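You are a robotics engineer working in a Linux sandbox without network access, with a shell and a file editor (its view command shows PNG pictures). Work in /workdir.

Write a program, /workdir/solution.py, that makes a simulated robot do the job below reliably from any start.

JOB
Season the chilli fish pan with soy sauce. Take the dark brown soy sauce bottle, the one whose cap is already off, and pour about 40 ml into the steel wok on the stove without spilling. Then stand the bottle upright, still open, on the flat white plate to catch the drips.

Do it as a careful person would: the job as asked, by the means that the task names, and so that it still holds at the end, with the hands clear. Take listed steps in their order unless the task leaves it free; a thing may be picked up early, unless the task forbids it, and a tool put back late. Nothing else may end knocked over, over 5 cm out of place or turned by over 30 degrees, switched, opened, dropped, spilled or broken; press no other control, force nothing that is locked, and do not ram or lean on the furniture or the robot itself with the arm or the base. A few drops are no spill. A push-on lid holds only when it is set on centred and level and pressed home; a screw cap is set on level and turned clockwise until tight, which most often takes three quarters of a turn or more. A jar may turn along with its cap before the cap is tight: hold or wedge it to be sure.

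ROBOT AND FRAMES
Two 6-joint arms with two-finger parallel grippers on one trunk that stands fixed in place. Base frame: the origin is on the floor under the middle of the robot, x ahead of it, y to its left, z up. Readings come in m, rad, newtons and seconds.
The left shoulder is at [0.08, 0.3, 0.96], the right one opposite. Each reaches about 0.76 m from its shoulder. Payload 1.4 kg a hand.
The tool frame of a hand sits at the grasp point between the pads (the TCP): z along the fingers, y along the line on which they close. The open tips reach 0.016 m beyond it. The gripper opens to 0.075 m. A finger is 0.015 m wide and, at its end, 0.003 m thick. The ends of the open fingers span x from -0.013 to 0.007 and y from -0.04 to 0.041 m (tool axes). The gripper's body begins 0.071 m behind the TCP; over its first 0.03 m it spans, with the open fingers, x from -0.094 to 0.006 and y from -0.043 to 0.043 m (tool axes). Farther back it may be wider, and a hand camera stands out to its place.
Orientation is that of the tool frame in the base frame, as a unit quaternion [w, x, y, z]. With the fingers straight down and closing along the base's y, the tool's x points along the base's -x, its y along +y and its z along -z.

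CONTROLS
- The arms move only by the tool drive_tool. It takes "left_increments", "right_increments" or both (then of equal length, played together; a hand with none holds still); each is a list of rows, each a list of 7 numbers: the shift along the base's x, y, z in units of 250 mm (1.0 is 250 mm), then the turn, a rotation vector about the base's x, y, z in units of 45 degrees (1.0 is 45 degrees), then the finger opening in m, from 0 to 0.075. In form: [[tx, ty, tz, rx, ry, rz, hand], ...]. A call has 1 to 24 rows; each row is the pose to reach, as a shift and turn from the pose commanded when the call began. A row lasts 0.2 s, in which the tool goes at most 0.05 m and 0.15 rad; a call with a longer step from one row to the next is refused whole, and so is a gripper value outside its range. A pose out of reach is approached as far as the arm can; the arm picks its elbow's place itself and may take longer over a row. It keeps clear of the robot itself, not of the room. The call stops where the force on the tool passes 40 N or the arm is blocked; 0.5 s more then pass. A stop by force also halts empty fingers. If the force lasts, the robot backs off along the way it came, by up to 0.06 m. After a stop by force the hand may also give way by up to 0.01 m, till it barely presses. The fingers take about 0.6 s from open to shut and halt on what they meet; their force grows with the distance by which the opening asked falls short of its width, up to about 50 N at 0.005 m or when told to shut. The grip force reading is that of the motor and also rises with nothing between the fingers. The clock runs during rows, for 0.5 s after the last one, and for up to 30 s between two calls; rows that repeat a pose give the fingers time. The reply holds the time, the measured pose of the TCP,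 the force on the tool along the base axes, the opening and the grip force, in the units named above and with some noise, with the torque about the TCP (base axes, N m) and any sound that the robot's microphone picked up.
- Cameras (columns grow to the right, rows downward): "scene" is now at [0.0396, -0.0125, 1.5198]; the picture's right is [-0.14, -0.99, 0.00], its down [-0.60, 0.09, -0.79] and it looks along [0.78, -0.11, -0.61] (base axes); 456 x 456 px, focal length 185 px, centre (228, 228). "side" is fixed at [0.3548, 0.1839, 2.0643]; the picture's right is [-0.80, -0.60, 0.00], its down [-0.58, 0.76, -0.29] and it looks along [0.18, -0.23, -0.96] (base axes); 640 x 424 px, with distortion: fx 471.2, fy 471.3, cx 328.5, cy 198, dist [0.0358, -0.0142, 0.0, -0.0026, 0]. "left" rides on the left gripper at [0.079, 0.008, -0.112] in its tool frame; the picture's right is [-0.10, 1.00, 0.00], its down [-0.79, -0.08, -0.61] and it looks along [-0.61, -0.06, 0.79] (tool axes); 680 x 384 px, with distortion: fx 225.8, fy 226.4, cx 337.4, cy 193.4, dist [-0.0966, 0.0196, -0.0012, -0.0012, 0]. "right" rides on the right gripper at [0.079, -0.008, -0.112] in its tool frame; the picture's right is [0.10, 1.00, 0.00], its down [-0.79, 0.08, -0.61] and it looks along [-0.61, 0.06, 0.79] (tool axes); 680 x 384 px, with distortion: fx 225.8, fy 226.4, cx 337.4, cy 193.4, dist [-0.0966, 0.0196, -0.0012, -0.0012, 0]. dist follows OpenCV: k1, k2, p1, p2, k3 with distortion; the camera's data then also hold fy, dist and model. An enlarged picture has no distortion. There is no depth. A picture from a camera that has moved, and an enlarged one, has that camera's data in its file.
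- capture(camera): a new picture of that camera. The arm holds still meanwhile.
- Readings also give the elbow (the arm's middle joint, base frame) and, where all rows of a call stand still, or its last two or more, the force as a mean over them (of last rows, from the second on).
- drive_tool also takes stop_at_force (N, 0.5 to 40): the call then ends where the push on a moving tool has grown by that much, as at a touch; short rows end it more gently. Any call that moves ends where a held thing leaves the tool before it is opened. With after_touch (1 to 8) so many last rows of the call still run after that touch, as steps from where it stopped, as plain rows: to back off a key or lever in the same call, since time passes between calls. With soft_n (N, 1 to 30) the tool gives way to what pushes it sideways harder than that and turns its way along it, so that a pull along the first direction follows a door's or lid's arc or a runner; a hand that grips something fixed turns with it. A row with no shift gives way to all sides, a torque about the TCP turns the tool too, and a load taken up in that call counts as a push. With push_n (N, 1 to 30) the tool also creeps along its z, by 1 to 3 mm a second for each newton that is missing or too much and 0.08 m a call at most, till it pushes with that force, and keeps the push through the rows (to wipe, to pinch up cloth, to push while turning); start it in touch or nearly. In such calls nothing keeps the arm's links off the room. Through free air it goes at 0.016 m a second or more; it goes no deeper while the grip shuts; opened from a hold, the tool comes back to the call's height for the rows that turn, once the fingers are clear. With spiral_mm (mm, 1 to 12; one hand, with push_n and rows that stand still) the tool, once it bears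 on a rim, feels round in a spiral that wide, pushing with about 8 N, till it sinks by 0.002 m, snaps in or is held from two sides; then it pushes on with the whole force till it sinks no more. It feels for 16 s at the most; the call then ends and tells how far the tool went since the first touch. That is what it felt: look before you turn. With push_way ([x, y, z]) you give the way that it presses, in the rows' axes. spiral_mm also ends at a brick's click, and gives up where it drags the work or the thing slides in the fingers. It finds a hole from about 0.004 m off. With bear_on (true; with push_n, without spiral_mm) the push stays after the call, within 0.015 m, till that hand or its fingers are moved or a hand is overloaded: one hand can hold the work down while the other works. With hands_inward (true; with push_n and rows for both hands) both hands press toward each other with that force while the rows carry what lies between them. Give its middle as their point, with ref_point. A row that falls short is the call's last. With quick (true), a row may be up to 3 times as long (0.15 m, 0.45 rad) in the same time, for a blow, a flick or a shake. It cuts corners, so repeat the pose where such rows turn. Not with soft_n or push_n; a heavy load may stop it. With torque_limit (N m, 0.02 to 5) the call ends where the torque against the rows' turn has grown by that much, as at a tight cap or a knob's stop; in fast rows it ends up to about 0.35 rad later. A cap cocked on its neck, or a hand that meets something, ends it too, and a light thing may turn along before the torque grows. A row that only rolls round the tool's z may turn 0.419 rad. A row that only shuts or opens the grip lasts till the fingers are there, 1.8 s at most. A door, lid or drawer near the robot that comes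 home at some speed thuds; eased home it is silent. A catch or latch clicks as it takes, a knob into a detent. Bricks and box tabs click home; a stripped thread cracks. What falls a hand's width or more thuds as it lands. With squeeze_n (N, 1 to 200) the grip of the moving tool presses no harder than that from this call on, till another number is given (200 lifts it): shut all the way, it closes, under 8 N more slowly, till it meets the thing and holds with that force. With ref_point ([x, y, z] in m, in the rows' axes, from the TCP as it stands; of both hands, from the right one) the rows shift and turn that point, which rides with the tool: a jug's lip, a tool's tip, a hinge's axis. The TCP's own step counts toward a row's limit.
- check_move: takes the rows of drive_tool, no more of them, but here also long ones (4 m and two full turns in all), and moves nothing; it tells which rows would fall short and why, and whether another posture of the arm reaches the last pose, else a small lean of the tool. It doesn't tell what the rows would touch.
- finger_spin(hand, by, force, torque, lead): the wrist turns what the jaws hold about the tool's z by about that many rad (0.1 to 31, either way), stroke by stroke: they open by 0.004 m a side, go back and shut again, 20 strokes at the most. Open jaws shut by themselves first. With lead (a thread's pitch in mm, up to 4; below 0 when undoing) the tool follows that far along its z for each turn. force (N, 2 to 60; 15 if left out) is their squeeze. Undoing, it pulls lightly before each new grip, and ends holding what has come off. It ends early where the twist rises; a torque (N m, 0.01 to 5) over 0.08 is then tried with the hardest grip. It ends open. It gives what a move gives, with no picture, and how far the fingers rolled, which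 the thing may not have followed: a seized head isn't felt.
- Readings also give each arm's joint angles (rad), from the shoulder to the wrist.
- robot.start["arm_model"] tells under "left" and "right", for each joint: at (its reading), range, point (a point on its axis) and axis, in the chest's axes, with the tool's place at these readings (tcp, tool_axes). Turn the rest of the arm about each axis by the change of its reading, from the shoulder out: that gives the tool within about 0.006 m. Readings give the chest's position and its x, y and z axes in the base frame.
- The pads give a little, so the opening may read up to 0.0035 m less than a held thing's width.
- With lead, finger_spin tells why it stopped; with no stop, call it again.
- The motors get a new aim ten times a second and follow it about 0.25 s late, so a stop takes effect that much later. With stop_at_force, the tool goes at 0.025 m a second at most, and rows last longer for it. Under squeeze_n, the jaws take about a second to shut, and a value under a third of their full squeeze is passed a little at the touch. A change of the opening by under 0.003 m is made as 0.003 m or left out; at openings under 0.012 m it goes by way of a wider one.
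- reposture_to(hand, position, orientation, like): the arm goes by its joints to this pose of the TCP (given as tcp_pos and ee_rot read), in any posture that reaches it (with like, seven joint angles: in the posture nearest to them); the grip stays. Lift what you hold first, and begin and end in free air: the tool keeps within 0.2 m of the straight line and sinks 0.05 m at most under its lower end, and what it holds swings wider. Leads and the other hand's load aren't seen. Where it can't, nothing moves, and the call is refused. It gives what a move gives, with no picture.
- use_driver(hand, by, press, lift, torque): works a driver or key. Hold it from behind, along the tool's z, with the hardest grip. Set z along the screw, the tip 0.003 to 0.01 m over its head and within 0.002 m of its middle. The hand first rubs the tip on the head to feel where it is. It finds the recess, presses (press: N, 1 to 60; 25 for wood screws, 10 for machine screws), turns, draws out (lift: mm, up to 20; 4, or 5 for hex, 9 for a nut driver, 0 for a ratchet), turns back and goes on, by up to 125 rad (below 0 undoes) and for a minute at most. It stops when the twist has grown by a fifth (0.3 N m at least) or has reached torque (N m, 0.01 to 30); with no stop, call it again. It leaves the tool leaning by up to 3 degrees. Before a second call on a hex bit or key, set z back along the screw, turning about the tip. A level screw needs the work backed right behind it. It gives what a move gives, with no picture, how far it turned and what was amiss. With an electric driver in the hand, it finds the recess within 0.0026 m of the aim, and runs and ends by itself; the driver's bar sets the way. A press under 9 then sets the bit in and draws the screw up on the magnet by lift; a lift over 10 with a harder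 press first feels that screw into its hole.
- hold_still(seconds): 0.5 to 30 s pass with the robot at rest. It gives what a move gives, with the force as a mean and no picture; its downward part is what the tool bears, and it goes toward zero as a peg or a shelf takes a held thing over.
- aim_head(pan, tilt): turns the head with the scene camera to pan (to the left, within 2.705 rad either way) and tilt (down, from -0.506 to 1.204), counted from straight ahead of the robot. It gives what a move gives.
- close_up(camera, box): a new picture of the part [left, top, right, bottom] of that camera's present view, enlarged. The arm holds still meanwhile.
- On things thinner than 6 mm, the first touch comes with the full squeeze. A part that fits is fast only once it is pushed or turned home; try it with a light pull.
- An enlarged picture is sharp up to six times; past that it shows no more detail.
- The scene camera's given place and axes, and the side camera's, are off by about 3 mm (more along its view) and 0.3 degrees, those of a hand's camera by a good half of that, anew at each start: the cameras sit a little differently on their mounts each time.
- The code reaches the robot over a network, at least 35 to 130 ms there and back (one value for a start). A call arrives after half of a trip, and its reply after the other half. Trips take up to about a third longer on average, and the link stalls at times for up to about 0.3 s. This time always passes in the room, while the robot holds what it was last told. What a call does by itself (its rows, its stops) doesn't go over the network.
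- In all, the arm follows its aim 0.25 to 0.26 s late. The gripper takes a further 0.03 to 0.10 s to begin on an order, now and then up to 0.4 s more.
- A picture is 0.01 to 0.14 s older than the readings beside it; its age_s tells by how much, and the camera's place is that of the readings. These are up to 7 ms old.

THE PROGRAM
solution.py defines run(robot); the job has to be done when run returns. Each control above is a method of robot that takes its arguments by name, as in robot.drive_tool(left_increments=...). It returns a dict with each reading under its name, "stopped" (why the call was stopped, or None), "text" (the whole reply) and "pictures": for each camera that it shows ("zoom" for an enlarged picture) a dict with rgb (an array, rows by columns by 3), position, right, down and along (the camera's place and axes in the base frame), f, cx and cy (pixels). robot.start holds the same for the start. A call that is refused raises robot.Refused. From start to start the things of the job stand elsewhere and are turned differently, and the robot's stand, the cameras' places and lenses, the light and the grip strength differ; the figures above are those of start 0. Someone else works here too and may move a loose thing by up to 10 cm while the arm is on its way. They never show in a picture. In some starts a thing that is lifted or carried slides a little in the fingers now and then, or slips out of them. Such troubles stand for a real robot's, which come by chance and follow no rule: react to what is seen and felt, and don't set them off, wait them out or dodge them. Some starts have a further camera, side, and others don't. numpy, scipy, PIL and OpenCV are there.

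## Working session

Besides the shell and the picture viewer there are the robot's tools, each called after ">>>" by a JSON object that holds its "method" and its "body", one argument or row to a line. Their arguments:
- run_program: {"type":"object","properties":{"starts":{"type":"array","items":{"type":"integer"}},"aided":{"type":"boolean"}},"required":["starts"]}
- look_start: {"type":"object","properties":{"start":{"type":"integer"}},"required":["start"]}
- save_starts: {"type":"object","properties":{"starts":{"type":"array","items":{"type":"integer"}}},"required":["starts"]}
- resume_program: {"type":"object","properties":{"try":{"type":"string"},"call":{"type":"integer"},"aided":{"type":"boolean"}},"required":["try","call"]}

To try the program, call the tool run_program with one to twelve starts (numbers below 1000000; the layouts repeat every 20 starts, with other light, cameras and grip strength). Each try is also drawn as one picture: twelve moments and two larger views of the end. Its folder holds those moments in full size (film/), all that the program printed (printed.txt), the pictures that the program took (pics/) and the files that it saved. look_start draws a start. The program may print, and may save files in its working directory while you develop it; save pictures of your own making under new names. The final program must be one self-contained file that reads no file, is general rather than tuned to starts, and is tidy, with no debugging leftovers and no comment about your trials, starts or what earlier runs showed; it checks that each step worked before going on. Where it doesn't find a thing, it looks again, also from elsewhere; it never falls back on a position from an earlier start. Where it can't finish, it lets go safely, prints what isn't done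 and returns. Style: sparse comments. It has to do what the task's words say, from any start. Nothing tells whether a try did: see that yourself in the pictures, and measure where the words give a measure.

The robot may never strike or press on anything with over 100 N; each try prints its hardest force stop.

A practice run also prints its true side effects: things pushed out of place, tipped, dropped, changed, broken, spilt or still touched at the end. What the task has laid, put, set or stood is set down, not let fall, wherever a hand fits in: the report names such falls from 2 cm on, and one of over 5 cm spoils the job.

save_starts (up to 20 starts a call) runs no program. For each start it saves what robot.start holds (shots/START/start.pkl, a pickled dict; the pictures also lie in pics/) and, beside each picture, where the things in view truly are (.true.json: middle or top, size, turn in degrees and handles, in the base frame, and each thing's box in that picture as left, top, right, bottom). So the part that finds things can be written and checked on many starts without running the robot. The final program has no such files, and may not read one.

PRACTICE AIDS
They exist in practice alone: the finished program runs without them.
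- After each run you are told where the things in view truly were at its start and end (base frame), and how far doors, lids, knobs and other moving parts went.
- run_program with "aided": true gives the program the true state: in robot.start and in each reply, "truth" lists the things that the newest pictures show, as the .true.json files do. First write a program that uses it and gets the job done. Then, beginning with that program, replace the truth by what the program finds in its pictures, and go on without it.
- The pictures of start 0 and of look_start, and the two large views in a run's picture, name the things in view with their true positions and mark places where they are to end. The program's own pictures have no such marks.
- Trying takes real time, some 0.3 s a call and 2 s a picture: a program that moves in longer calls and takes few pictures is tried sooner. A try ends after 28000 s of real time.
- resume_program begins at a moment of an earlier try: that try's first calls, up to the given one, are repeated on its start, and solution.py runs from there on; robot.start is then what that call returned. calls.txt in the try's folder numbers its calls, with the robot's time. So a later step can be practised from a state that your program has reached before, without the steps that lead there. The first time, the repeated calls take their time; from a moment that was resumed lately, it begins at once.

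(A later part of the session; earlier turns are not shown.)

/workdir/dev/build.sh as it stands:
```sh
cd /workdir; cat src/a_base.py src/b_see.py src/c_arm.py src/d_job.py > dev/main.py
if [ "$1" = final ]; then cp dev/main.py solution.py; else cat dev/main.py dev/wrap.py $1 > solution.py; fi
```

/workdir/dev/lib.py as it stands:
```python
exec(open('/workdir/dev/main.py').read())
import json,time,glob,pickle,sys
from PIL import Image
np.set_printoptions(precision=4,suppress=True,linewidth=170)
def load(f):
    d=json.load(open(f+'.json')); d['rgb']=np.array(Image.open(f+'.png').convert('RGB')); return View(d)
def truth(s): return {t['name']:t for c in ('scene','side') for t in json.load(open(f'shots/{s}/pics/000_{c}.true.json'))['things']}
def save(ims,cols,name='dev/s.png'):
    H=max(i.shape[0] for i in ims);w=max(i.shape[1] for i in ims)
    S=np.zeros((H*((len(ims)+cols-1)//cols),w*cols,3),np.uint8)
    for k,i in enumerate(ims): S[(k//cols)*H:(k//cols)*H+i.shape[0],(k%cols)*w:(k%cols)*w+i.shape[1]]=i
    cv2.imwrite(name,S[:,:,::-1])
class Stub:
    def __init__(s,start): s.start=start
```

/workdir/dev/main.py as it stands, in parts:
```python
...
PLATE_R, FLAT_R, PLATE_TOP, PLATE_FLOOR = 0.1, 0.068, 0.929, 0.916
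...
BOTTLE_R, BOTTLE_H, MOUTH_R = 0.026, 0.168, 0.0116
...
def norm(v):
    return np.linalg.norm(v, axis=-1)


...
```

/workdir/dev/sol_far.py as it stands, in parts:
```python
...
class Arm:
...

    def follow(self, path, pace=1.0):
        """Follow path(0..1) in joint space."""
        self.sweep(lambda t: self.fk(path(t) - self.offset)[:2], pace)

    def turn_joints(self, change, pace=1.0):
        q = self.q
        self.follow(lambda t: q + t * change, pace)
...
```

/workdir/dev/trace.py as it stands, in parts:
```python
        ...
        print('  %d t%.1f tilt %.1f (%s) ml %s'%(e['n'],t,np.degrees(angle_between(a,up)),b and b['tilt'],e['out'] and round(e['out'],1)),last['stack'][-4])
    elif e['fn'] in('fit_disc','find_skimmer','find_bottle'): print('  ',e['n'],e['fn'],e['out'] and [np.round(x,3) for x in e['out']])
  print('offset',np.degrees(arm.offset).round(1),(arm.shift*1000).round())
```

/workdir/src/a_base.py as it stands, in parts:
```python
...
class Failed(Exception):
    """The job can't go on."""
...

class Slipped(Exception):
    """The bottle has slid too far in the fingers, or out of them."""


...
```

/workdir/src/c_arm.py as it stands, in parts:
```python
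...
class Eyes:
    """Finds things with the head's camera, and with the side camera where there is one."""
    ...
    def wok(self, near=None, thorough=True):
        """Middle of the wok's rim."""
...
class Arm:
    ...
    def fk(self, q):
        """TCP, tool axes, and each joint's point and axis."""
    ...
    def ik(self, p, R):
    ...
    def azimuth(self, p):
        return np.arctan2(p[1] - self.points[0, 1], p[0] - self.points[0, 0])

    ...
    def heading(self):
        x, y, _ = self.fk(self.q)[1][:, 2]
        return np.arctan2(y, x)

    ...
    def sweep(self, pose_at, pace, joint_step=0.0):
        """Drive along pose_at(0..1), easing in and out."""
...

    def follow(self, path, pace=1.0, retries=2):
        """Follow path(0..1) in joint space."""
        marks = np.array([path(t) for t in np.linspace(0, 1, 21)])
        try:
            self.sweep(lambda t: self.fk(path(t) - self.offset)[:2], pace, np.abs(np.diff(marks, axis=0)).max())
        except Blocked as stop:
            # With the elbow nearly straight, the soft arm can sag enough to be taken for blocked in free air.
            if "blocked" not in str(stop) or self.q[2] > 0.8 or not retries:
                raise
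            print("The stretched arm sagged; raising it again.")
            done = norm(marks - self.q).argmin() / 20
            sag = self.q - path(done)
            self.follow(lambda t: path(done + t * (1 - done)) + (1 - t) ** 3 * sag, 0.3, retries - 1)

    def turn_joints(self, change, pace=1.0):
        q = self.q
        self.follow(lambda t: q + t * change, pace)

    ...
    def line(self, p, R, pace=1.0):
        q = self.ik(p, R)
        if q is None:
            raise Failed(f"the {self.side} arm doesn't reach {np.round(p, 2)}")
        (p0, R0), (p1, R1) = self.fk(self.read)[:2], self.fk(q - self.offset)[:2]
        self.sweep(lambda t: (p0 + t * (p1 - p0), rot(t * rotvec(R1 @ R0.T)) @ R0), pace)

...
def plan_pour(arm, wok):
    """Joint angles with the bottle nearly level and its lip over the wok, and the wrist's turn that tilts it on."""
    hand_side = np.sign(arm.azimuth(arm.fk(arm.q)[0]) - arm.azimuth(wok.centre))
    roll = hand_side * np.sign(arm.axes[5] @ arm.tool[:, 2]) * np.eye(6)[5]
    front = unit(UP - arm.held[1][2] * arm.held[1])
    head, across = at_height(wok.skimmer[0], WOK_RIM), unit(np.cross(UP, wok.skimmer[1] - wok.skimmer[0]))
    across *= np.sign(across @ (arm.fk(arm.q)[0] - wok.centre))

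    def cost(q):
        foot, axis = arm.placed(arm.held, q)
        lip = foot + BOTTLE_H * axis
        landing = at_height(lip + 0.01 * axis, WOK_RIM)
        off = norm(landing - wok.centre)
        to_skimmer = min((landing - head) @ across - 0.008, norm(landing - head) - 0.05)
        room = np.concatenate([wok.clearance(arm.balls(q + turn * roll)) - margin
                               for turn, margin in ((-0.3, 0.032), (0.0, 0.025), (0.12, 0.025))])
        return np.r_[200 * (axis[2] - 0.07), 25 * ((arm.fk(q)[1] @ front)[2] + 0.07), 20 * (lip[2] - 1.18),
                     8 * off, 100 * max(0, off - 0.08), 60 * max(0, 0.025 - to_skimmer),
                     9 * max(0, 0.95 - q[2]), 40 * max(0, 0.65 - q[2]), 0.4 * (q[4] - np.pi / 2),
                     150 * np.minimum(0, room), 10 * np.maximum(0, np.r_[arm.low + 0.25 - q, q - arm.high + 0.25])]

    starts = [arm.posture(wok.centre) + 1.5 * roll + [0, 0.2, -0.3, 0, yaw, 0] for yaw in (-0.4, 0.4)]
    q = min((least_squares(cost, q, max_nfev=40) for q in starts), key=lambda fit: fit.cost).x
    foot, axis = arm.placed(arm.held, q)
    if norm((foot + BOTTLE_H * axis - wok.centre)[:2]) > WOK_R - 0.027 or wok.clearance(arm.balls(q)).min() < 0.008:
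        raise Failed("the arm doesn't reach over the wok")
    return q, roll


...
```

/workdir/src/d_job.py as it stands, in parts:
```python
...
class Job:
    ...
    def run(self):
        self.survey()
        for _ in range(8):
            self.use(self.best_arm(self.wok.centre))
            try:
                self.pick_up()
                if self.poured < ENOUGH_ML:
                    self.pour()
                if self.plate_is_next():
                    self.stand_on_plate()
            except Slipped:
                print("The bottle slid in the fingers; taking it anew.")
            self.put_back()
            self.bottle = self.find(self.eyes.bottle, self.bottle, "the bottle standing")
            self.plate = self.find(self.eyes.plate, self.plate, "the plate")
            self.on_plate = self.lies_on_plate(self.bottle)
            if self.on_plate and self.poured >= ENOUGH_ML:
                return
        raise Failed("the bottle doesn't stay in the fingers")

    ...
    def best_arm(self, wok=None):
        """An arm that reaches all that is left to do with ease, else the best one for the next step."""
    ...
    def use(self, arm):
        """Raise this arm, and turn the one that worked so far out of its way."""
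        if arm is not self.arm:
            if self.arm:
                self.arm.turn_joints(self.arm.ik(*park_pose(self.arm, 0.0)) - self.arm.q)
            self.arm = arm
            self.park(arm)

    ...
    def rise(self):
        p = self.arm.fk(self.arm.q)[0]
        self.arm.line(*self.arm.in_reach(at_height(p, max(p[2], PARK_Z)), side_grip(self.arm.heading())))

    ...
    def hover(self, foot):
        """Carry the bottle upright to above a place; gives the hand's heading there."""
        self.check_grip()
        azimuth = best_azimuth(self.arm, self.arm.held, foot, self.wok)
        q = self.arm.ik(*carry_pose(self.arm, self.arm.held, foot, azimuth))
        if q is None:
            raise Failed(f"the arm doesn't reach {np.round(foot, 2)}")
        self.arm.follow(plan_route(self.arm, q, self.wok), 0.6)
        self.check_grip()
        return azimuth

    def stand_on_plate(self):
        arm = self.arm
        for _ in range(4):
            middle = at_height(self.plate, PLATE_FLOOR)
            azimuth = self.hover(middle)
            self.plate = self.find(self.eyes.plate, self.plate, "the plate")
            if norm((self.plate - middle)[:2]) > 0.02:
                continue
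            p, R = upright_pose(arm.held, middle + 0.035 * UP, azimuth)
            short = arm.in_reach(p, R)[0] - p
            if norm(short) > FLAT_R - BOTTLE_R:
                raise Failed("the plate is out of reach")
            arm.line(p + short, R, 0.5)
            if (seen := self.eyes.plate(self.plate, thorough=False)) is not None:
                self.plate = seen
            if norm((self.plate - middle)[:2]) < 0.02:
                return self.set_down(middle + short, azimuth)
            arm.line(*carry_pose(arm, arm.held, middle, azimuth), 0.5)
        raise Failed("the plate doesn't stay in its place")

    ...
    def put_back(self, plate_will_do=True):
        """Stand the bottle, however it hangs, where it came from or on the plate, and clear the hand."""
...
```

>>> {"method": "run_program", "body": {
  "starts": [40,60,120,22,42,28,33,39],
  "aided": true
}}

```text
start 40: the program ran to its end; ended at 166 s after 187 calls; force stops 0; side effects: none; picture: runs/027_start40/film.png
truly, at the start (base frame, m): soy sauce bottle middle [0.402, 0.114, 0.994], turned -46.0 degrees; steel kadai middle [0.722, -0.11, 1.076], turned -89.0 degrees; serving plate middle [0.65, 0.15, 0.92], turned -90.0 degrees; back left burner knob middle [0.572, -0.255, 0.954], turned to 0.0 degrees (shut 0.0, open 170.0); back right burner knob middle [0.572, -0.388, 0.954], turned to 0.0 degrees (shut 0.0, open 170.0); front left burner knob middle [0.572, -0.122, 0.954], turned to 0.0 degrees (shut 0.0, open 170.0); bottle cap middle [0.55, 0.45, 0.918], turned -90.0 degrees; front right burner knob middle [0.572, -0.521, 0.954], turned to 0.0 degrees (shut 0.0, open 170.0); igniter button middle [0.59, -0.057, 0.951], slid to -0.0 (shut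 0.0, open 0.006); top drawer unit drawer middle [0.612, 0.385, 0.779], slid to 0.0 (shut 0.0, open 0.475); pan support middle [0.717, -0.425, 1.012], turned -41.0 degrees; small burner head middle [0.717, -0.425, 1.008], turned -40.0 degrees; steel skimmer middle [0.658, -0.165, 1.103], turned -142.0 degrees; tablespoon middle [0.53, 0.65, 0.919], turned -90.0 degrees; pan support middle [0.722, -0.11, 1.012], turned -43.0 degrees; second drawer unit drawer middle [0.612, 0.385, 0.635], slid to 0.0 (shut 0.0, open 0.475)
truly, at the end (base frame, m): soy sauce bottle middle [0.653, 0.148, 1.0], turned -32.0 degrees; steel kadai middle [0.722, -0.11, 1.076], turned -89.0 degrees; serving plate middle [0.65, 0.15, 0.92], turned -90.0 degrees; back left burner knob middle [0.572, -0.255, 0.954], turned to 0.0 degrees (shut 0.0, open 170.0); back right burner knob middle [0.572, -0.388, 0.954], turned to 0.0 degrees (shut 0.0, open 170.0); front left burner knob middle [0.572, -0.122, 0.954], turned to 0.0 degrees (shut 0.0, open 170.0); front right burner knob middle [0.572, -0.521, 0.954], turned to 0.0 degrees (shut 0.0, open 170.0); steel skimmer middle [0.658, -0.165, 1.103], turned -142.0 degrees; bottle cap middle [0.55, 0.45, 0.918], turned -90.0 degrees; igniter button middle [0.59, -0.057, 0.951], slid to -0.0 (shut 0.0, open 0.006)
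truly, parts that move: back left burner knob turns from 0 (shut) to 170 (open) degrees: 0 at the start, 0 to 0 on the way, 0 at the end; back right burner knob turns from 0 (shut) to 170 (open) degrees: 0 at the start, 0 to 0 on the way, 0 at the end; front left burner knob turns from 0 (shut) to 170 (open) degrees: 0 at the start, 0 to 0 on the way, 0 at the end; front right burner knob turns from 0 (shut) to 170 (open) degrees: 0 at the start, 0 to 0 on the way, 0 at the end; igniter button slides from 0 (shut) to 6 (open) mm: -0 at the start, -0 to -0 on the way, -0 at the end; top drawer unit drawer slides from 0 (shut) to 475 (open) mm: 0 at the start, 0 to 0 on the way, 0 at the end; second drawer unit drawer slides from 0 (shut) to 475 (open) mm: 0 at the start, 0 to 0 on the way, 0 at the end
Poured 39 of 110 ml.
Done: the bottle stands open on the plate.

start 60: the program ran to its end; ended at 231 s after 246 calls; force stops 0; side effects: none; picture: runs/027_start60/film.png
truly, at the start (base frame, m): soy sauce bottle middle [0.402, 0.114, 0.994], turned -46.0 degrees; steel kadai middle [0.722, -0.11, 1.076], turned -89.0 degrees; serving plate middle [0.65, 0.15, 0.92], turned -90.0 degrees; back left burner knob middle [0.572, -0.255, 0.954], turned to 0.0 degrees (shut 0.0, open 170.0); back right burner knob middle [0.572, -0.388, 0.954], turned to 0.0 degrees (shut 0.0, open 170.0); front left burner knob middle [0.572, -0.122, 0.954], turned to 0.0 degrees (shut 0.0, open 170.0); bottle cap middle [0.55, 0.45, 0.918], turned -90.0 degrees; front right burner knob middle [0.572, -0.521, 0.954], turned to 0.0 degrees (shut 0.0, open 170.0); igniter button middle [0.59, -0.057, 0.951], slid to -0.0 (shut 0.0, open 0.006); top drawer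 unit drawer middle [0.612, 0.385, 0.779], slid to 0.0 (shut 0.0, open 0.475); pan support middle [0.717, -0.425, 1.012], turned -41.0 degrees; small burner head middle [0.717, -0.425, 1.008], turned -40.0 degrees; steel skimmer middle [0.658, -0.165, 1.103], turned -142.0 degrees; tablespoon middle [0.53, 0.65, 0.919], turned -90.0 degrees; pan support middle [0.722, -0.11, 1.012], turned -43.0 degrees; second drawer unit drawer middle [0.612, 0.385, 0.635], slid to 0.0 (shut 0.0, open 0.475)
truly, at the end (base frame, m): soy sauce bottle middle [0.644, 0.151, 1.0], turned -32.0 degrees; steel kadai middle [0.722, -0.11, 1.076], turned -89.0 degrees; serving plate middle [0.65, 0.15, 0.92], turned -90.0 degrees; back left burner knob middle [0.572, -0.255, 0.954], turned to 0.0 degrees (shut 0.0, open 170.0); back right burner knob middle [0.572, -0.388, 0.954], turned to 0.0 degrees (shut 0.0, open 170.0); front left burner knob middle [0.572, -0.122, 0.954], turned to 0.0 degrees (shut 0.0, open 170.0); steel skimmer middle [0.658, -0.165, 1.103], turned -142.0 degrees; front right burner knob middle [0.572, -0.521, 0.954], turned to 0.0 degrees (shut 0.0, open 170.0); bottle cap middle [0.55, 0.45, 0.918], turned -90.0 degrees; igniter button middle [0.59, -0.057, 0.951], slid to -0.0 (shut 0.0, open 0.006)
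truly, parts that move: back left burner knob turns from 0 (shut) to 170 (open) degrees: 0 at the start, 0 to 0 on the way, 0 at the end; back right burner knob turns from 0 (shut) to 170 (open) degrees: 0 at the start, 0 to 0 on the way, 0 at the end; front left burner knob turns from 0 (shut) to 170 (open) degrees: 0 at the start, 0 to 0 on the way, 0 at the end; front right burner knob turns from 0 (shut) to 170 (open) degrees: 0 at the start, 0 to 0 on the way, 0 at the end; igniter button slides from 0 (shut) to 6 (open) mm: -0 at the start, -0 to -0 on the way, -0 at the end; top drawer unit drawer slides from 0 (shut) to 475 (open) mm: 0 at the start, 0 to 0 on the way, 0 at the end; second drawer unit drawer slides from 0 (shut) to 475 (open) mm: 0 at the start, 0 to 0 on the way, 0 at the end
The bottle slid in the fingers; taking it anew.
Poured 41 of 120 ml.
The bottle slid in the fingers; taking it anew.
Done: the bottle stands open on the plate.

start 120: the program ran to its end; ended at 170 s after 200 calls; force stops 0; side effects: none; picture: runs/027_start120/film.png
truly, at the start (base frame, m): soy sauce bottle middle [0.402, 0.114, 0.994], turned -46.0 degrees; steel kadai middle [0.722, -0.11, 1.076], turned -89.0 degrees; serving plate middle [0.65, 0.15, 0.92], turned -90.0 degrees; back left burner knob middle [0.572, -0.255, 0.954], turned to 0.0 degrees (shut 0.0, open 170.0); back right burner knob middle [0.572, -0.388, 0.954], turned to 0.0 degrees (shut 0.0, open 170.0); front left burner knob middle [0.572, -0.122, 0.954], turned to 0.0 degrees (shut 0.0, open 170.0); bottle cap middle [0.55, 0.45, 0.918], turned -90.0 degrees; front right burner knob middle [0.572, -0.521, 0.954], turned to 0.0 degrees (shut 0.0, open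 170.0); igniter button middle [0.59, -0.057, 0.951], slid to -0.0 (shut 0.0, open 0.006); top drawer unit drawer middle [0.612, 0.385, 0.779], slid to 0.0 (shut 0.0, open 0.475); pan support middle [0.717, -0.425, 1.012], turned -41.0 degrees; small burner head middle [0.717, -0.425, 1.008], turned -40.0 degrees; steel skimmer middle [0.658, -0.165, 1.103], turned -142.0 degrees; tablespoon middle [0.53, 0.65, 0.919], turned -90.0 degrees; pan support middle [0.722, -0.11, 1.012], turned -43.0 degrees; second drawer unit drawer middle [0.612, 0.385, 0.635], slid to 0.0 (shut 0.0, open 0.475)
truly, at the end (base frame, m): soy sauce bottle middle [0.65, 0.149, 1.0], turned -42.0 degrees; steel kadai middle [0.722, -0.11, 1.076], turned -89.0 degrees; serving plate middle [0.65, 0.15, 0.92], turned -90.0 degrees; back left burner knob middle [0.572, -0.255, 0.954], turned to 0.0 degrees (shut 0.0, open 170.0); back right burner knob middle [0.572, -0.388, 0.954], turned to 0.0 degrees (shut 0.0, open 170.0); front left burner knob middle [0.572, -0.122, 0.954], turned to 0.0 degrees (shut 0.0, open 170.0); front right burner knob middle [0.572, -0.521, 0.954], turned to 0.0 degrees (shut 0.0, open 170.0); steel skimmer middle [0.658, -0.165, 1.103], turned -142.0 degrees; bottle cap middle [0.55, 0.45, 0.918], turned -90.0 degrees; igniter button middle [0.59, -0.057, 0.951], slid to -0.0 (shut 0.0, open 0.006)
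truly, parts that move: back left burner knob turns from 0 (shut) to 170 (open) degrees: 0 at the start, 0 to 0 on the way, 0 at the end; back right burner knob turns from 0 (shut) to 170 (open) degrees: 0 at the start, 0 to 0 on the way, 0 at the end; front left burner knob turns from 0 (shut) to 170 (open) degrees: 0 at the start, 0 to 0 on the way, 0 at the end; front right burner knob turns from 0 (shut) to 170 (open) degrees: 0 at the start, 0 to 0 on the way, 0 at the end; igniter button slides from 0 (shut) to 6 (open) mm: -0 at the start, -0 to -0 on the way, -0 at the end; top drawer unit drawer slides from 0 (shut) to 475 (open) mm: 0 at the start, 0 to 0 on the way, 0 at the end; second drawer unit drawer slides from 0 (shut) to 475 (open) mm: 0 at the start, 0 to 0 on the way, 0 at the end
Poured 40 of 106 ml.
Done: the bottle stands open on the plate.

start 22: the program ran to its end; ended at 147 s after 171 calls; force stops 0; side effects: none; picture: runs/027_start22/film.png
truly, at the start (base frame, m): soy sauce bottle middle [0.406, 0.158, 0.994], turned 43.0 degrees; steel kadai middle [0.672, -0.16, 1.076], turned -89.0 degrees; serving plate middle [0.58, 0.139, 0.92], turned -171.0 degrees; back left burner knob middle [0.522, -0.305, 0.954], turned to 0.0 degrees (shut 0.0, open 170.0); front left burner knob middle [0.522, -0.172, 0.954], turned to 0.0 degrees (shut 0.0, open 170.0); back right burner knob middle [0.522, -0.438, 0.954], turned to 0.0 degrees (shut 0.0, open 170.0); tablespoon middle [0.48, 0.6, 0.919], turned -90.0 degrees; bottle cap middle [0.5, 0.4, 0.918], turned -90.0 degrees; igniter button middle [0.54, -0.107, 0.951], slid to -0.0 (shut 0.0, open 0.006); front right burner knob middle [0.522, -0.571, 0.954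], turned to 0.0 degrees (shut 0.0, open 170.0); steel skimmer middle [0.608, -0.215, 1.103], turned -142.0 degrees; pan support middle [0.672, -0.16, 1.012], turned -43.0 degrees; large burner head middle [0.672, -0.16, 1.008], turned -15.0 degrees; pan support middle [0.667, -0.475, 1.012], turned -41.0 degrees; small burner head middle [0.667, -0.475, 1.008], turned -40.0 degrees; top drawer unit drawer middle [0.562, 0.335, 0.779], slid to 0.0 (shut 0.0, open 0.475)
truly, at the end (base frame, m): soy sauce bottle middle [0.567, 0.124, 1.0], turned 28.0 degrees; steel kadai middle [0.672, -0.16, 1.076], turned -89.0 degrees; serving plate middle [0.58, 0.139, 0.92], turned -171.0 degrees; tablespoon middle [0.48, 0.6, 0.919], turned -90.0 degrees; bottle cap middle [0.5, 0.4, 0.918], turned -90.0 degrees; front left burner knob middle [0.522, -0.172, 0.954], turned to 0.0 degrees (shut 0.0, open 170.0); igniter button middle [0.54, -0.107, 0.951], slid to -0.0 (shut 0.0, open 0.006); back left burner knob middle [0.522, -0.305, 0.954], turned to 0.0 degrees (shut 0.0, open 170.0); steel skimmer middle [0.608, -0.215, 1.103], turned -142.0 degrees; top drawer unit drawer middle [0.562, 0.335, 0.779], slid to 0.0 (shut 0.0, open 0.475)
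truly, parts that move: back left burner knob turns from 0 (shut) to 170 (open) degrees: 0 at the start, 0 to 0 on the way, 0 at the end; front left burner knob turns from 0 (shut) to 170 (open) degrees: 0 at the start, 0 to 0 on the way, 0 at the end; back right burner knob turns from 0 (shut) to 170 (open) degrees: 0 at the start, 0 to 0 on the way, 0 at the end; igniter button slides from 0 (shut) to 6 (open) mm: -0 at the start, -0 to -0 on the way, -0 at the end; front right burner knob turns from 0 (shut) to 170 (open) degrees: 0 at the start, 0 to 0 on the way, 0 at the end; top drawer unit drawer slides from 0 (shut) to 475 (open) mm: 0 at the start, 0 to 0 on the way, 0 at the end; second drawer unit drawer slides from 0 (shut) to 475 (open) mm: 0 at the start, 0 to 0 on the way, 0 at the end
Poured 44 of 122 ml.
Done: the bottle stands open on the plate.

start 42: the program ran to its end; ended at 132 s after 157 calls; force stops 0; side effects: none; picture: runs/027_start42/film.png
truly, at the start (base frame, m): soy sauce bottle middle [0.406, 0.158, 0.994], turned 43.0 degrees; steel kadai middle [0.672, -0.16, 1.076], turned -89.0 degrees; serving plate middle [0.58, 0.139, 0.92], turned -171.0 degrees; back left burner knob middle [0.522, -0.305, 0.954], turned to 0.0 degrees (shut 0.0, open 170.0); front left burner knob middle [0.522, -0.172, 0.954], turned to 0.0 degrees (shut 0.0, open 170.0); back right burner knob middle [0.522, -0.438, 0.954], turned to 0.0 degrees (shut 0.0, open 170.0); tablespoon middle [0.48, 0.6, 0.919], turned -90.0 degrees; bottle cap middle [0.5, 0.4, 0.918], turned -90.0 degrees; igniter button middle [0.54, -0.107, 0.951], slid to -0.0 (shut 0.0, open 0.006); front right burner knob middle [0.522, -0.571, 0.954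], turned to 0.0 degrees (shut 0.0, open 170.0); steel skimmer middle [0.608, -0.215, 1.103], turned -142.0 degrees; pan support middle [0.672, -0.16, 1.012], turned -43.0 degrees; large burner head middle [0.672, -0.16, 1.008], turned -15.0 degrees; pan support middle [0.667, -0.475, 1.012], turned -41.0 degrees; small burner head middle [0.667, -0.475, 1.008], turned -40.0 degrees; top drawer unit drawer middle [0.562, 0.335, 0.779], slid to 0.0 (shut 0.0, open 0.475)
truly, at the end (base frame, m): soy sauce bottle middle [0.581, 0.138, 1.0], turned 30.0 degrees; steel kadai middle [0.672, -0.16, 1.076], turned -89.0 degrees; serving plate middle [0.58, 0.139, 0.92], turned -171.0 degrees; tablespoon middle [0.48, 0.6, 0.919], turned -90.0 degrees; bottle cap middle [0.5, 0.4, 0.918], turned -90.0 degrees; front left burner knob middle [0.522, -0.172, 0.954], turned to 0.0 degrees (shut 0.0, open 170.0); igniter button middle [0.54, -0.107, 0.951], slid to -0.0 (shut 0.0, open 0.006); back left burner knob middle [0.522, -0.305, 0.954], turned to 0.0 degrees (shut 0.0, open 170.0); steel skimmer middle [0.608, -0.215, 1.103], turned -142.0 degrees; top drawer unit drawer middle [0.562, 0.335, 0.779], slid to 0.0 (shut 0.0, open 0.475)
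truly, parts that move: back left burner knob turns from 0 (shut) to 170 (open) degrees: 0 at the start, 0 to 0 on the way, 0 at the end; front left burner knob turns from 0 (shut) to 170 (open) degrees: 0 at the start, 0 to 0 on the way, 0 at the end; back right burner knob turns from 0 (shut) to 170 (open) degrees: 0 at the start, 0 to 0 on the way, 0 at the end; igniter button slides from 0 (shut) to 6 (open) mm: -0 at the start, -0 to -0 on the way, -0 at the end; front right burner knob turns from 0 (shut) to 170 (open) degrees: 0 at the start, 0 to 0 on the way, 0 at the end; top drawer unit drawer slides from 0 (shut) to 475 (open) mm: 0 at the start, 0 to 0 on the way, 0 at the end; second drawer unit drawer slides from 0 (shut) to 475 (open) mm: 0 at the start, 0 to 0 on the way, 0 at the end
Poured 40 of 93 ml.
Done: the bottle stands open on the plate.

start 28: the program ran to its end; ended at 136 s after 154 calls; force stops 0; side effects: none; picture: runs/027_start28/film.png
truly, at the start (base frame, m): soy sauce bottle middle [0.351, 0.2, 0.994], turned -4.0 degrees; steel kadai middle [0.672, -0.11, 1.076], turned -89.0 degrees; serving plate middle [0.59, 0.175, 0.92], turned -180.0 degrees; back left burner knob middle [0.522, -0.255, 0.954], turned to 0.0 degrees (shut 0.0, open 170.0); back right burner knob middle [0.522, -0.388, 0.954], turned to 0.0 degrees (shut 0.0, open 170.0); bottle cap middle [0.5, 0.45, 0.918], turned -90.0 degrees; front left burner knob middle [0.522, -0.122, 0.954], turned to 0.0 degrees (shut 0.0, open 170.0); tablespoon middle [0.48, 0.65, 0.919], turned -90.0 degrees; front right burner knob middle [0.522, -0.521, 0.954], turned to 0.0 degrees (shut 0.0, open 170.0); igniter button middle [0.54, -0.057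, 0.951], slid to -0.0 (shut 0.0, open 0.006); pan support middle [0.667, -0.425, 1.012], turned -41.0 degrees; small burner head middle [0.667, -0.425, 1.008], turned -40.0 degrees; steel skimmer middle [0.608, -0.165, 1.103], turned -142.0 degrees; top drawer unit drawer middle [0.562, 0.385, 0.779], slid to 0.0 (shut 0.0, open 0.475); pan support middle [0.672, -0.11, 1.012], turned -43.0 degrees; large burner head middle [0.672, -0.11, 1.008], turned -15.0 degrees
truly, at the end (base frame, m): soy sauce bottle middle [0.59, 0.176, 1.0], turned 1.0 degrees; steel kadai middle [0.672, -0.11, 1.076], turned -89.0 degrees; serving plate middle [0.59, 0.175, 0.92], turned -180.0 degrees; back left burner knob middle [0.522, -0.255, 0.954], turned to 0.0 degrees (shut 0.0, open 170.0); back right burner knob middle [0.522, -0.388, 0.954], turned to 0.0 degrees (shut 0.0, open 170.0); front left burner knob middle [0.522, -0.122, 0.954], turned to 0.0 degrees (shut 0.0, open 170.0); front right burner knob middle [0.522, -0.521, 0.954], turned to 0.0 degrees (shut 0.0, open 170.0); igniter button middle [0.54, -0.057, 0.951], slid to -0.0 (shut 0.0, open 0.006); bottle cap middle [0.5, 0.45, 0.918], turned -90.0 degrees; pan support middle [0.667, -0.425, 1.012], turned -41.0 degrees; small burner head middle [0.667, -0.425, 1.008], turned -40.0 degrees; steel skimmer middle [0.608, -0.165, 1.103], turned -142.0 degrees; pan support middle [0.672, -0.11, 1.012], turned -43.0 degrees; large burner head middle [0.672, -0.11, 1.008], turned -15.0 degrees
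truly, parts that move: back left burner knob turns from 0 (shut) to 170 (open) degrees: 0 at the start, 0 to 0 on the way, 0 at the end; back right burner knob turns from 0 (shut) to 170 (open) degrees: 0 at the start, 0 to 0 on the way, 0 at the end; front left burner knob turns from 0 (shut) to 170 (open) degrees: 0 at the start, 0 to 0 on the way, 0 at the end; front right burner knob turns from 0 (shut) to 170 (open) degrees: 0 at the start, 0 to 0 on the way, 0 at the end; igniter button slides from 0 (shut) to 6 (open) mm: -0 at the start, -0 to -0 on the way, -0 at the end; top drawer unit drawer slides from 0 (shut) to 475 (open) mm: 0 at the start, 0 to 0 on the way, 0 at the end
Poured 40 of 113 ml.
Done: the bottle stands open on the plate.

start 33: the program ran to its end; ended at 143 s after 166 calls; force stops 0; side effects: none; picture: runs/027_start33/film.png
truly, at the start (base frame, m): soy sauce bottle middle [0.43, 0.14, 0.994], turned -84.0 degrees; steel kadai middle [0.672, -0.11, 1.076], turned -89.0 degrees; serving plate middle [0.6, 0.15, 0.92], turned -90.0 degrees; back left burner knob middle [0.522, -0.255, 0.954], turned to 0.0 degrees (shut 0.0, open 170.0); back right burner knob middle [0.522, -0.388, 0.954], turned to 0.0 degrees (shut 0.0, open 170.0); bottle cap middle [0.5, 0.45, 0.918], turned -90.0 degrees; front left burner knob middle [0.522, -0.122, 0.954], turned to 0.0 degrees (shut 0.0, open 170.0); tablespoon middle [0.48, 0.65, 0.919], turned -90.0 degrees; front right burner knob middle [0.522, -0.521, 0.954], turned to 0.0 degrees (shut 0.0, open 170.0); igniter button middle [0.54, -0.057, 0.951], slid to -0.0 (shut 0.0, open 0.006); pan support middle [0.667, -0.425, 1.012], turned -41.0 degrees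; small burner head middle [0.667, -0.425, 1.008], turned -40.0 degrees; steel skimmer middle [0.608, -0.165, 1.103], turned -142.0 degrees; top drawer unit drawer middle [0.562, 0.385, 0.779], slid to 0.0 (shut 0.0, open 0.475); pan support middle [0.672, -0.11, 1.012], turned -43.0 degrees; large burner head middle [0.672, -0.11, 1.008], turned -15.0 degrees
truly, at the end (base frame, m): soy sauce bottle middle [0.6, 0.147, 1.0], turned -83.0 degrees; steel kadai middle [0.672, -0.11, 1.076], turned -89.0 degrees; serving plate middle [0.6, 0.15, 0.92], turned -90.0 degrees; back left burner knob middle [0.522, -0.255, 0.954], turned to 0.0 degrees (shut 0.0, open 170.0); back right burner knob middle [0.522, -0.388, 0.954], turned to 0.0 degrees (shut 0.0, open 170.0); front left burner knob middle [0.522, -0.122, 0.954], turned to 0.0 degrees (shut 0.0, open 170.0); front right burner knob middle [0.522, -0.521, 0.954], turned to 0.0 degrees (shut 0.0, open 170.0); igniter button middle [0.54, -0.057, 0.951], slid to -0.0 (shut 0.0, open 0.006); bottle cap middle [0.5, 0.45, 0.918], turned -90.0 degrees; pan support middle [0.667, -0.425, 1.012], turned -41.0 degrees; small burner head middle [0.667, -0.425, 1.008], turned -40.0 degrees; steel skimmer middle [0.608, -0.165, 1.103], turned -142.0 degrees; pan support middle [0.672, -0.11, 1.012], turned -43.0 degrees; large burner head middle [0.672, -0.11, 1.008], turned -15.0 degrees
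truly, parts that move: back left burner knob turns from 0 (shut) to 170 (open) degrees: 0 at the start, 0 to 0 on the way, 0 at the end; back right burner knob turns from 0 (shut) to 170 (open) degrees: 0 at the start, 0 to 0 on the way, 0 at the end; front left burner knob turns from 0 (shut) to 170 (open) degrees: 0 at the start, 0 to 0 on the way, 0 at the end; front right burner knob turns from 0 (shut) to 170 (open) degrees: 0 at the start, 0 to 0 on the way, 0 at the end; igniter button slides from 0 (shut) to 6 (open) mm: -0 at the start, -0 to -0 on the way, -0 at the end; top drawer unit drawer slides from 0 (shut) to 475 (open) mm: 0 at the start, 0 to 0 on the way, 0 at the end
Poured 42 of 109 ml.
Done: the bottle stands open on the plate.

start 39: the program ran to its end; ended at 141 s after 156 calls; force stops 0; side effects: none; picture: runs/027_start39/film.png
truly, at the start (base frame, m): soy sauce bottle middle [0.386, 0.163, 0.994], turned 139.0 degrees; steel kadai middle [0.672, -0.11, 1.076], turned -89.0 degrees; serving plate middle [0.581, 0.212, 0.92], turned 93.0 degrees; back left burner knob middle [0.522, -0.255, 0.954], turned to 0.0 degrees (shut 0.0, open 170.0); back right burner knob middle [0.522, -0.388, 0.954], turned to 0.0 degrees (shut 0.0, open 170.0); bottle cap middle [0.5, 0.45, 0.918], turned -90.0 degrees; front left burner knob middle [0.522, -0.122, 0.954], turned to 0.0 degrees (shut 0.0, open 170.0); tablespoon middle [0.48, 0.65, 0.919], turned -90.0 degrees; front right burner knob middle [0.522, -0.521, 0.954], turned to 0.0 degrees (shut 0.0, open 170.0); igniter button middle [0.54, -0.057, 0.951], slid to -0.0 (shut 0.0, open 0.006); pan support middle [0.667, -0.425, 1.012], turned -41.0 degrees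; small burner head middle [0.667, -0.425, 1.008], turned -40.0 degrees; steel skimmer middle [0.608, -0.165, 1.103], turned -142.0 degrees; top drawer unit drawer middle [0.562, 0.385, 0.779], slid to 0.0 (shut 0.0, open 0.475); pan support middle [0.672, -0.11, 1.012], turned -43.0 degrees; large burner head middle [0.672, -0.11, 1.008], turned -15.0 degrees
truly, at the end (base frame, m): soy sauce bottle middle [0.587, 0.215, 1.0], turned 168.0 degrees; steel kadai middle [0.672, -0.11, 1.076], turned -89.0 degrees; serving plate middle [0.581, 0.212, 0.92], turned 93.0 degrees; back left burner knob middle [0.522, -0.255, 0.954], turned to 0.0 degrees (shut 0.0, open 170.0); back right burner knob middle [0.522, -0.388, 0.954], turned to 0.0 degrees (shut 0.0, open 170.0); front left burner knob middle [0.522, -0.122, 0.954], turned to 0.0 degrees (shut 0.0, open 170.0); front right burner knob middle [0.522, -0.521, 0.954], turned to 0.0 degrees (shut 0.0, open 170.0); igniter button middle [0.54, -0.057, 0.951], slid to -0.0 (shut 0.0, open 0.006); bottle cap middle [0.5, 0.45, 0.918], turned -90.0 degrees; pan support middle [0.667, -0.425, 1.012], turned -41.0 degrees; small burner head middle [0.667, -0.425, 1.008], turned -40.0 degrees; steel skimmer middle [0.608, -0.165, 1.103], turned -142.0 degrees; pan support middle [0.672, -0.11, 1.012], turned -43.0 degrees; large burner head middle [0.672, -0.11, 1.008], turned -15.0 degrees
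truly, parts that move: back left burner knob turns from 0 (shut) to 170 (open) degrees: 0 at the start, 0 to 0 on the way, 0 at the end; back right burner knob turns from 0 (shut) to 170 (open) degrees: 0 at the start, 0 to 0 on the way, 0 at the end; front left burner knob turns from 0 (shut) to 170 (open) degrees: 0 at the start, 0 to 0 on the way, 0 at the end; front right burner knob turns from 0 (shut) to 170 (open) degrees: 0 at the start, 0 to 0 on the way, 0 at the end; igniter button slides from 0 (shut) to 6 (open) mm: -0 at the start, -0 to -0 on the way, -0 at the end; top drawer unit drawer slides from 0 (shut) to 475 (open) mm: 0 at the start, 0 to 0 on the way, 0 at the end
Poured 39 of 104 ml.
Done: the bottle stands open on the plate.
```

```bash
cd /workdir && python dev/t43.py 027_start{40,60,120,22,42,28,33,39}; sed -i "s/e\['out'\] and \[np.round(x,3) for x in e\['out'\]\]/e['out'] if not isinstance(e['out'],(list,tuple)) else [np.round(x,3) for x in e['out']]/" dev/trace.py; python dev/trace.py 027_start22 140 171 | grep -v " ml " | cut -c1-150
```

```text
027_start40 right+left room 36 skim 89 F 14 lip off 90 z 114 elbow 0.90 rests [(0, 0), (1, 4), (251, 34)]
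027_start60 right+left room 31 skim 84 F 17 lip off 88 z 113 elbow 0.89 rests [(0, 0), (-3, 4), (-1, 7), (5, 6), (242, 37)]
027_start120 right+left room 37 skim 92 F 15 lip off 89 z 120 elbow 0.87 rests [(0, 0), (2, 4), (248, 35)]
027_start22 right room 39 skim 129 F 13 lip off 96 z 115 elbow 0.85 rests [(0, 0), (161, -34)]
027_start42 right room 32 skim 126 F 16 lip off 91 z 108 elbow 0.90 rests [(0, 0), (175, -20)]
027_start28 left room 22 skim 157 F 18 lip off 94 z 107 elbow 0.67 rests [(0, 0), (239, -24)]
027_start33 left room 28 skim 151 F 16 lip off 90 z 106 elbow 0.74 rests [(0, 0), (170, 7)]
027_start39 left room 23 skim 145 F 17 lip off 97 z 112 elbow 0.70 rests [(0, 0), (201, 52)]
149 t117.2 pour.tilt_to.turn_joints n7 d[ 0 -2 -9] p[ 613    4 1212] foot z1184.1 tilt 69.7 Fz-1.0 g48.0 
   151 true-est [-1.  7.  2.] tilt 69 69.7
152 t126.1 stand_on_plate.hover n24 d[-76  93 -72] p[ 538   92 1151] foot z1073.5 tilt 6.4 Fz-3.9 g46.0 
153 t127.7 stand_on_plate.hover n5 d[ -3   3 -14] p[ 535   96 1133] foot z1055.4 tilt 1.5 Fz-4.9 g46.0 
   154 true-est [-8. -6.  1.] tilt 1 1.5
   154 find_bottle [array([ 0.079, -0.   ,  0.012]), array([-0.931, -0.01 , -0.365])]
   155 fit_disc [array([0.579, 0.136, 0.929]), np.float64(0.908)]
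156 t130.8 <module>.stand_on_plate.line n9 d[  42   38 -105] p[ 574  132 1026] foot z948.2 tilt 1.0 Fz-4.0 g46.0 
   157 fit_disc [array([0.578, 0.136, 0.929]), np.float64(0.642)]
   158 true-est [ 2.  2. -1.] tilt 2 1.0
159 t132.6 stand_on_plate.set_down.line n3 d[  2   3 -17] p[ 578  138 1014] foot z936.0 tilt 1.1 Fz1.8 g46.0 
160 t133.4 stand_on_plate.set_down.line n1 d[-2 -3 -3] p[ 577  135 1006] foot z928.0 tilt 0.1 Fz0.1 g46.0 
161 t134.3 stand_on_plate.set_down.line n1 d[-1  0 -3] p[576 134 998] foot z920.1 tilt 0.8 Fz-3.4 g46.0 
162 t135.2 stand_on_plate.set_down.line n1 d[ 0  1 -3] p[577 136 996] foot z917.7 tilt 0.2 Fz-0.1 g46.0 
163 t136.0 stand_on_plate.set_down.line n1 d[-1 -1 -3] p[577 136 996] foot z918.0 tilt 0.8 Fz0.7 g46.0 
164 t136.8 stand_on_plate.set_down.line n1 d[-1 -1 -3] p[577 136 996] foot z917.6 tilt 0.9 Fz0.6 g46.0 
165 t137.7 stand_on_plate.set_down.line n1 d[-1 -1 -3] p[576 137 996] foot z917.5 tilt 0.9 Fz-1.6 g46.0 
166 t139.5 set_down.let_go.fingers n5 d[0 0 0] p[575 136 995] Fz-1.9 g75.0 
167 t141.3 let_go.back_off.line n6 d[-61 -50  31] p[ 515   84 1027] Fz1.2 g75.0 
168 t143.3 back_off.rise.line n6 d[ -8  -6 143] p[ 508   78 1179] Fz6.5 g75.0 
169 t146.5 let_go.park.line n13 d[-257 -216   -9] p[ 250 -137 1169] Fz4.5 g75.0 
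   170 find_bottle [array([0.601, 0.128, 0.873]), array([0.069, 0.027, 0.997])]
   171 fit_disc [array([0.579, 0.135, 0.929]), np.float64(0.967)]
offset [ 0.1 -0.  -0.  -1.1 -0.1 -2.5] [-11.  -5.  -3.]
```

```bash
cd /workdir && cat dev/x_moved.py dev/x_reach.py dev/x_far.py; python - <<'E'
def sub(p,pairs):
    s=open(p).read()
    for a,b in pairs:
        assert s.count(a)==1,(p,a,s.count(a))
        s=s.replace(a,b)
    open(p,'w').write(s)
s=open('src/c_arm.py').read()
old=s[s.index('    def follow(self'):s.index('    def turn_joints')]
sub('src/c_arm.py',[(old,'''    def follow(self, path, pace=1.0):
        """Follow path(0..1) in joint space."""
        marks = np.array([path(t) for t in np.linspace(0, 1, 21)])
        self.sweep(lambda t: self.fk(path(t) - self.offset)[:2], pace, np.abs(np.diff(marks, axis=0)).max())

'''),
('raise Failed(f"the {self.side} arm doesn\'t reach','raise OutOfReach(f"the {self.side} arm doesn\'t reach'),
('raise Failed("the arm doesn\'t reach over the wok")','raise OutOfReach("the arm doesn\'t reach over the wok")')])
sub('src/a_base.py',[('''class Slipped(Exception):''','''class OutOfReach(Failed):
    """A place is too far for this arm."""


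class Slipped(Exception):''')])
sub('src/d_job.py',[
('raise Failed(f"the arm doesn\'t reach {np','raise OutOfReach(f"the arm doesn\'t reach {np'),
('raise Failed("the plate is out of reach")','raise OutOfReach("the plate is out of reach")'),
('''taking it anew.")
            self.put_back()
''','''taking it anew.")
            except OutOfReach:
                if self.best_arm(self.wok.centre) is self.arm:
                    raise
            self.put_back()
'''),
('''            if self.arm:
                self.arm.turn_joints(self.arm.ik(''','''            if self.arm:
                self.rise()
                self.arm.turn_joints(self.arm.ik('''),
])
E
sh dev/build.sh; sed -n 1,90p src/d_job.py
```

```text
# ---- fake a moved bottle and plate by shifting what the program believes
_rng=np.random.default_rng(int(abs(hash(str(0)))%1000))
_survey=Job.survey
def _s(self):
    _survey(self)
    global _rng
    _rng=np.random.default_rng(int(1e6*abs(self.bottle[0]))%9973)
    a=self.arm.azimuth(self.bottle)+_rng.uniform(-1.6,1.6)
    print('true bottle',self.bottle,'plate',self.plate)
    self.bottle=self.bottle+0.095*heading(a)
    self.plate=self.plate+0.095*heading(_rng.uniform(-3.1,3.1))
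    print('fake bottle',self.bottle,'plate',self.plate)
Job.survey=_s
_over=Job.come_over; _cnt=[0]
def _o(self,az):
    ok=_over(self,az); print('come_over',ok,self.bottle)
    return ok
Job.come_over=_o
_ci=Job.close_in
def _c(self,az):
    _cnt[0]+=1
    if _cnt[0]==1:
        a=az+_rng.choice([-1,1])*_rng.uniform(1.7,2.0)
        self.bottle=self.bottle+_rng.uniform(0.03,0.09)*heading(a); print('fake late',self.bottle)
        p,R=upright_pose(GRIP,self.bottle,az)
        self.arm.line(at_height(p-STAND_OFF*R[:,2],OVER_Z),R)
    r=_ci(self,az); print('close_in',r); return r
Job.close_in=_c


def _run(robot):
    job=Job(robot); arm=job.arm=Arm(robot,'left'); job.park(arm)
    arm.line(at_height(arm.points[0]+0.53*heading(0.0),1.25),side_grip(0.0),0.6)
    print(arm.q.round(2))
    for k in range(5):
        r=robot.drive_tool(left_increments=[[0.012*i,0,0,0,0,0,0.075] for i in range(1,5)])
        print(r['stopped'],r['left_tcp_pos'],r['left_joint angles'][3],[l[:200] for l in r['text'].split('\n') if ':' not in l[:22]])
    r=robot.drive_tool(left_increments=[[-0.012*i,0,0,0,0,0,0.075] for i in range(1,5)])
    print(r['stopped'],r['left_tcp_pos'],r['left_joint angles'][3])


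# ---- pretend that the plate lies 4 cm farther out
_plate=Eyes.plate
def _p(self,near=None,thorough=True):
    r=_plate(self,near,thorough)
    if r is None: return r
    return r+0.04*unit(at_height(r-[0.06,0.3 if r[1]>0 else -0.3,0],0))
Eyes.plate=_p
# ---------------------------------------------------------------- the job

class Job:
    def __init__(self, robot):
        self.robot, self.eyes = robot, Eyes(robot)
        self.arms = [Arm(robot, side) for side in ("left", "right")]
        self.arm = self.bottle = self.plate = self.wok = None
        self.full, self.poured, self.on_plate = None, 0.0, False

    def run(self):
        self.survey()
        for _ in range(8):
            self.use(self.best_arm(self.wok.centre))
            try:
                self.pick_up()
                if self.poured < ENOUGH_ML:
                    self.pour()
                if self.plate_is_next():
                    self.stand_on_plate()
            except Slipped:
                print("The bottle slid in the fingers; taking it anew.")
            except OutOfReach:
                if self.best_arm(self.wok.centre) is self.arm:
                    raise
            self.put_back()
            self.bottle = self.find(self.eyes.bottle, self.bottle, "the bottle standing")
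            self.plate = self.find(self.eyes.plate, self.plate, "the plate")
            self.on_plate = self.lies_on_plate(self.bottle)
            if self.on_plate and self.poured >= ENOUGH_ML:
                return
        raise Failed("the bottle doesn't stay in the fingers")

    def find(self, finder, near, name):
        """Look for a thing; if it doesn't show, swing the raised arm aside and look again."""
        found = finder(near)
        for swing in (0.3, -0.3) if self.arm else ():
            if found is None:
                change = swing * np.eye(6)[0]
                if self.wok is None or self.wok.clearance(self.arm.balls(self.arm.q + change)).min() > 0.03:
                    self.arm.turn_joints(change, 0.6)
                    found = finder(near)
                    self.arm.turn_joints(-change, 0.6)
        if found is None:
            raise Failed(f"I can't find {name}")
        return found

    def survey(self):
        self.bottle, self.plate, wok = self.eyes.bottle(), self.eyes.plate(), self.eyes.wok(thorough=False)
        if self.bottle is None or self.plate is None:
            for arm in self.arms:
                self.park(arm)
            self.bottle = self.find(self.eyes.bottle, self.bottle, "the bottle")
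            self.plate = self.find(self.eyes.plate, self.plate, "the plate")
        self.use(arm := self.best_arm(wok))
        # Swung across the chest, the arm hides nothing of the stove.
        arm.turn_joints(arm.ik(*park_pose(arm, -1.1 * np.sign(arm.points[0, 1]), 0.32)) - arm.q)
        wok = self.find(self.eyes.wok, wok, "the wok")
        self.wok = Wok(wok, self.find(self.eyes.skimmer, wok, "the skimmer"))

    def best_arm(self, wok=None):
        """An arm that reaches all that is left to do with ease, else the best one for the next step."""
        def rank(arm):
            bottle, plate = arm.distance(self.bottle), arm.distance(self.plate)
            step = max(bottle, plate if wok is None or self.poured >= ENOUGH_ML else arm.distance(wok) - POUR_LEAD)
            return (False, arm is not self.arm, max(step, plate)) if max(step, plate) < EASY_REACH else (True, step)

        return min(self.arms, key=rank)

    def use(self, arm):
        """Raise this arm, and turn the one that worked so far out of its way."""
        if arm is not self.arm:
            if self.arm:
                self.rise()
                self.arm.turn_joints(self.arm.ik(*park_pose(self.arm, 0.0)) - self.arm.q)
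            self.arm = arm
            self.park(arm)

    @staticmethod
    def park(arm):
        arm.line(*park_pose(arm, arm.azimuth(arm.fk(arm.q)[0])))

    def back_off(self):
        """Draw the open fingers back from the bottle, and raise them."""
        p, R = self.arm.fk(self.arm.q)[0], side_grip(self.arm.heading())
        back = next((p - d * R[:, 2] for d in (STAND_OFF, 0.05) if self.arm.ik(p - d * R[:, 2], R) is not None), p)
        self.arm.line(back, R, 0.6)
        self.rise()

    def rise(self):
        p = self.arm.fk(self.arm.q)[0]
```

```bash
cd /workdir && python - <<'E'
p='src/d_job.py'; s=open(p).read()
a='            if norm(short) > FLAT_R - BOTTLE_R:\n'
assert s.count(a)==1
s=s.replace(a,'            if norm(short) > (FLAT_R - BOTTLE_R if self.best_arm() is arm else 0.0):\n'); open(p,'w').write(s)
E
cat > dev/x_swap.py <<'E'


# ---- first look at the wok fails; the plate is at first believed to lie 8 cm nearer the right shoulder
_wok=Eyes.wok; _c=[0]
def _w(self,near=None,thorough=True):
    _c[0]+=1
    return None if _c[0]==1 else _wok(self,near,thorough)
Eyes.wok=_w
_survey=Job.survey
def _s(self):
    _survey(self); print('first arm',self.arm.side)
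    self.plate=self.plate-0.08*heading(self.arms[1].azimuth(self.plate))
Job.survey=_s
_use=Job.use
def _u(self,arm): print('use',arm.side); _use(self,arm)
Job.use=_u
E
sh dev/build.sh dev/x_swap.py
```

```text
(no output)
```

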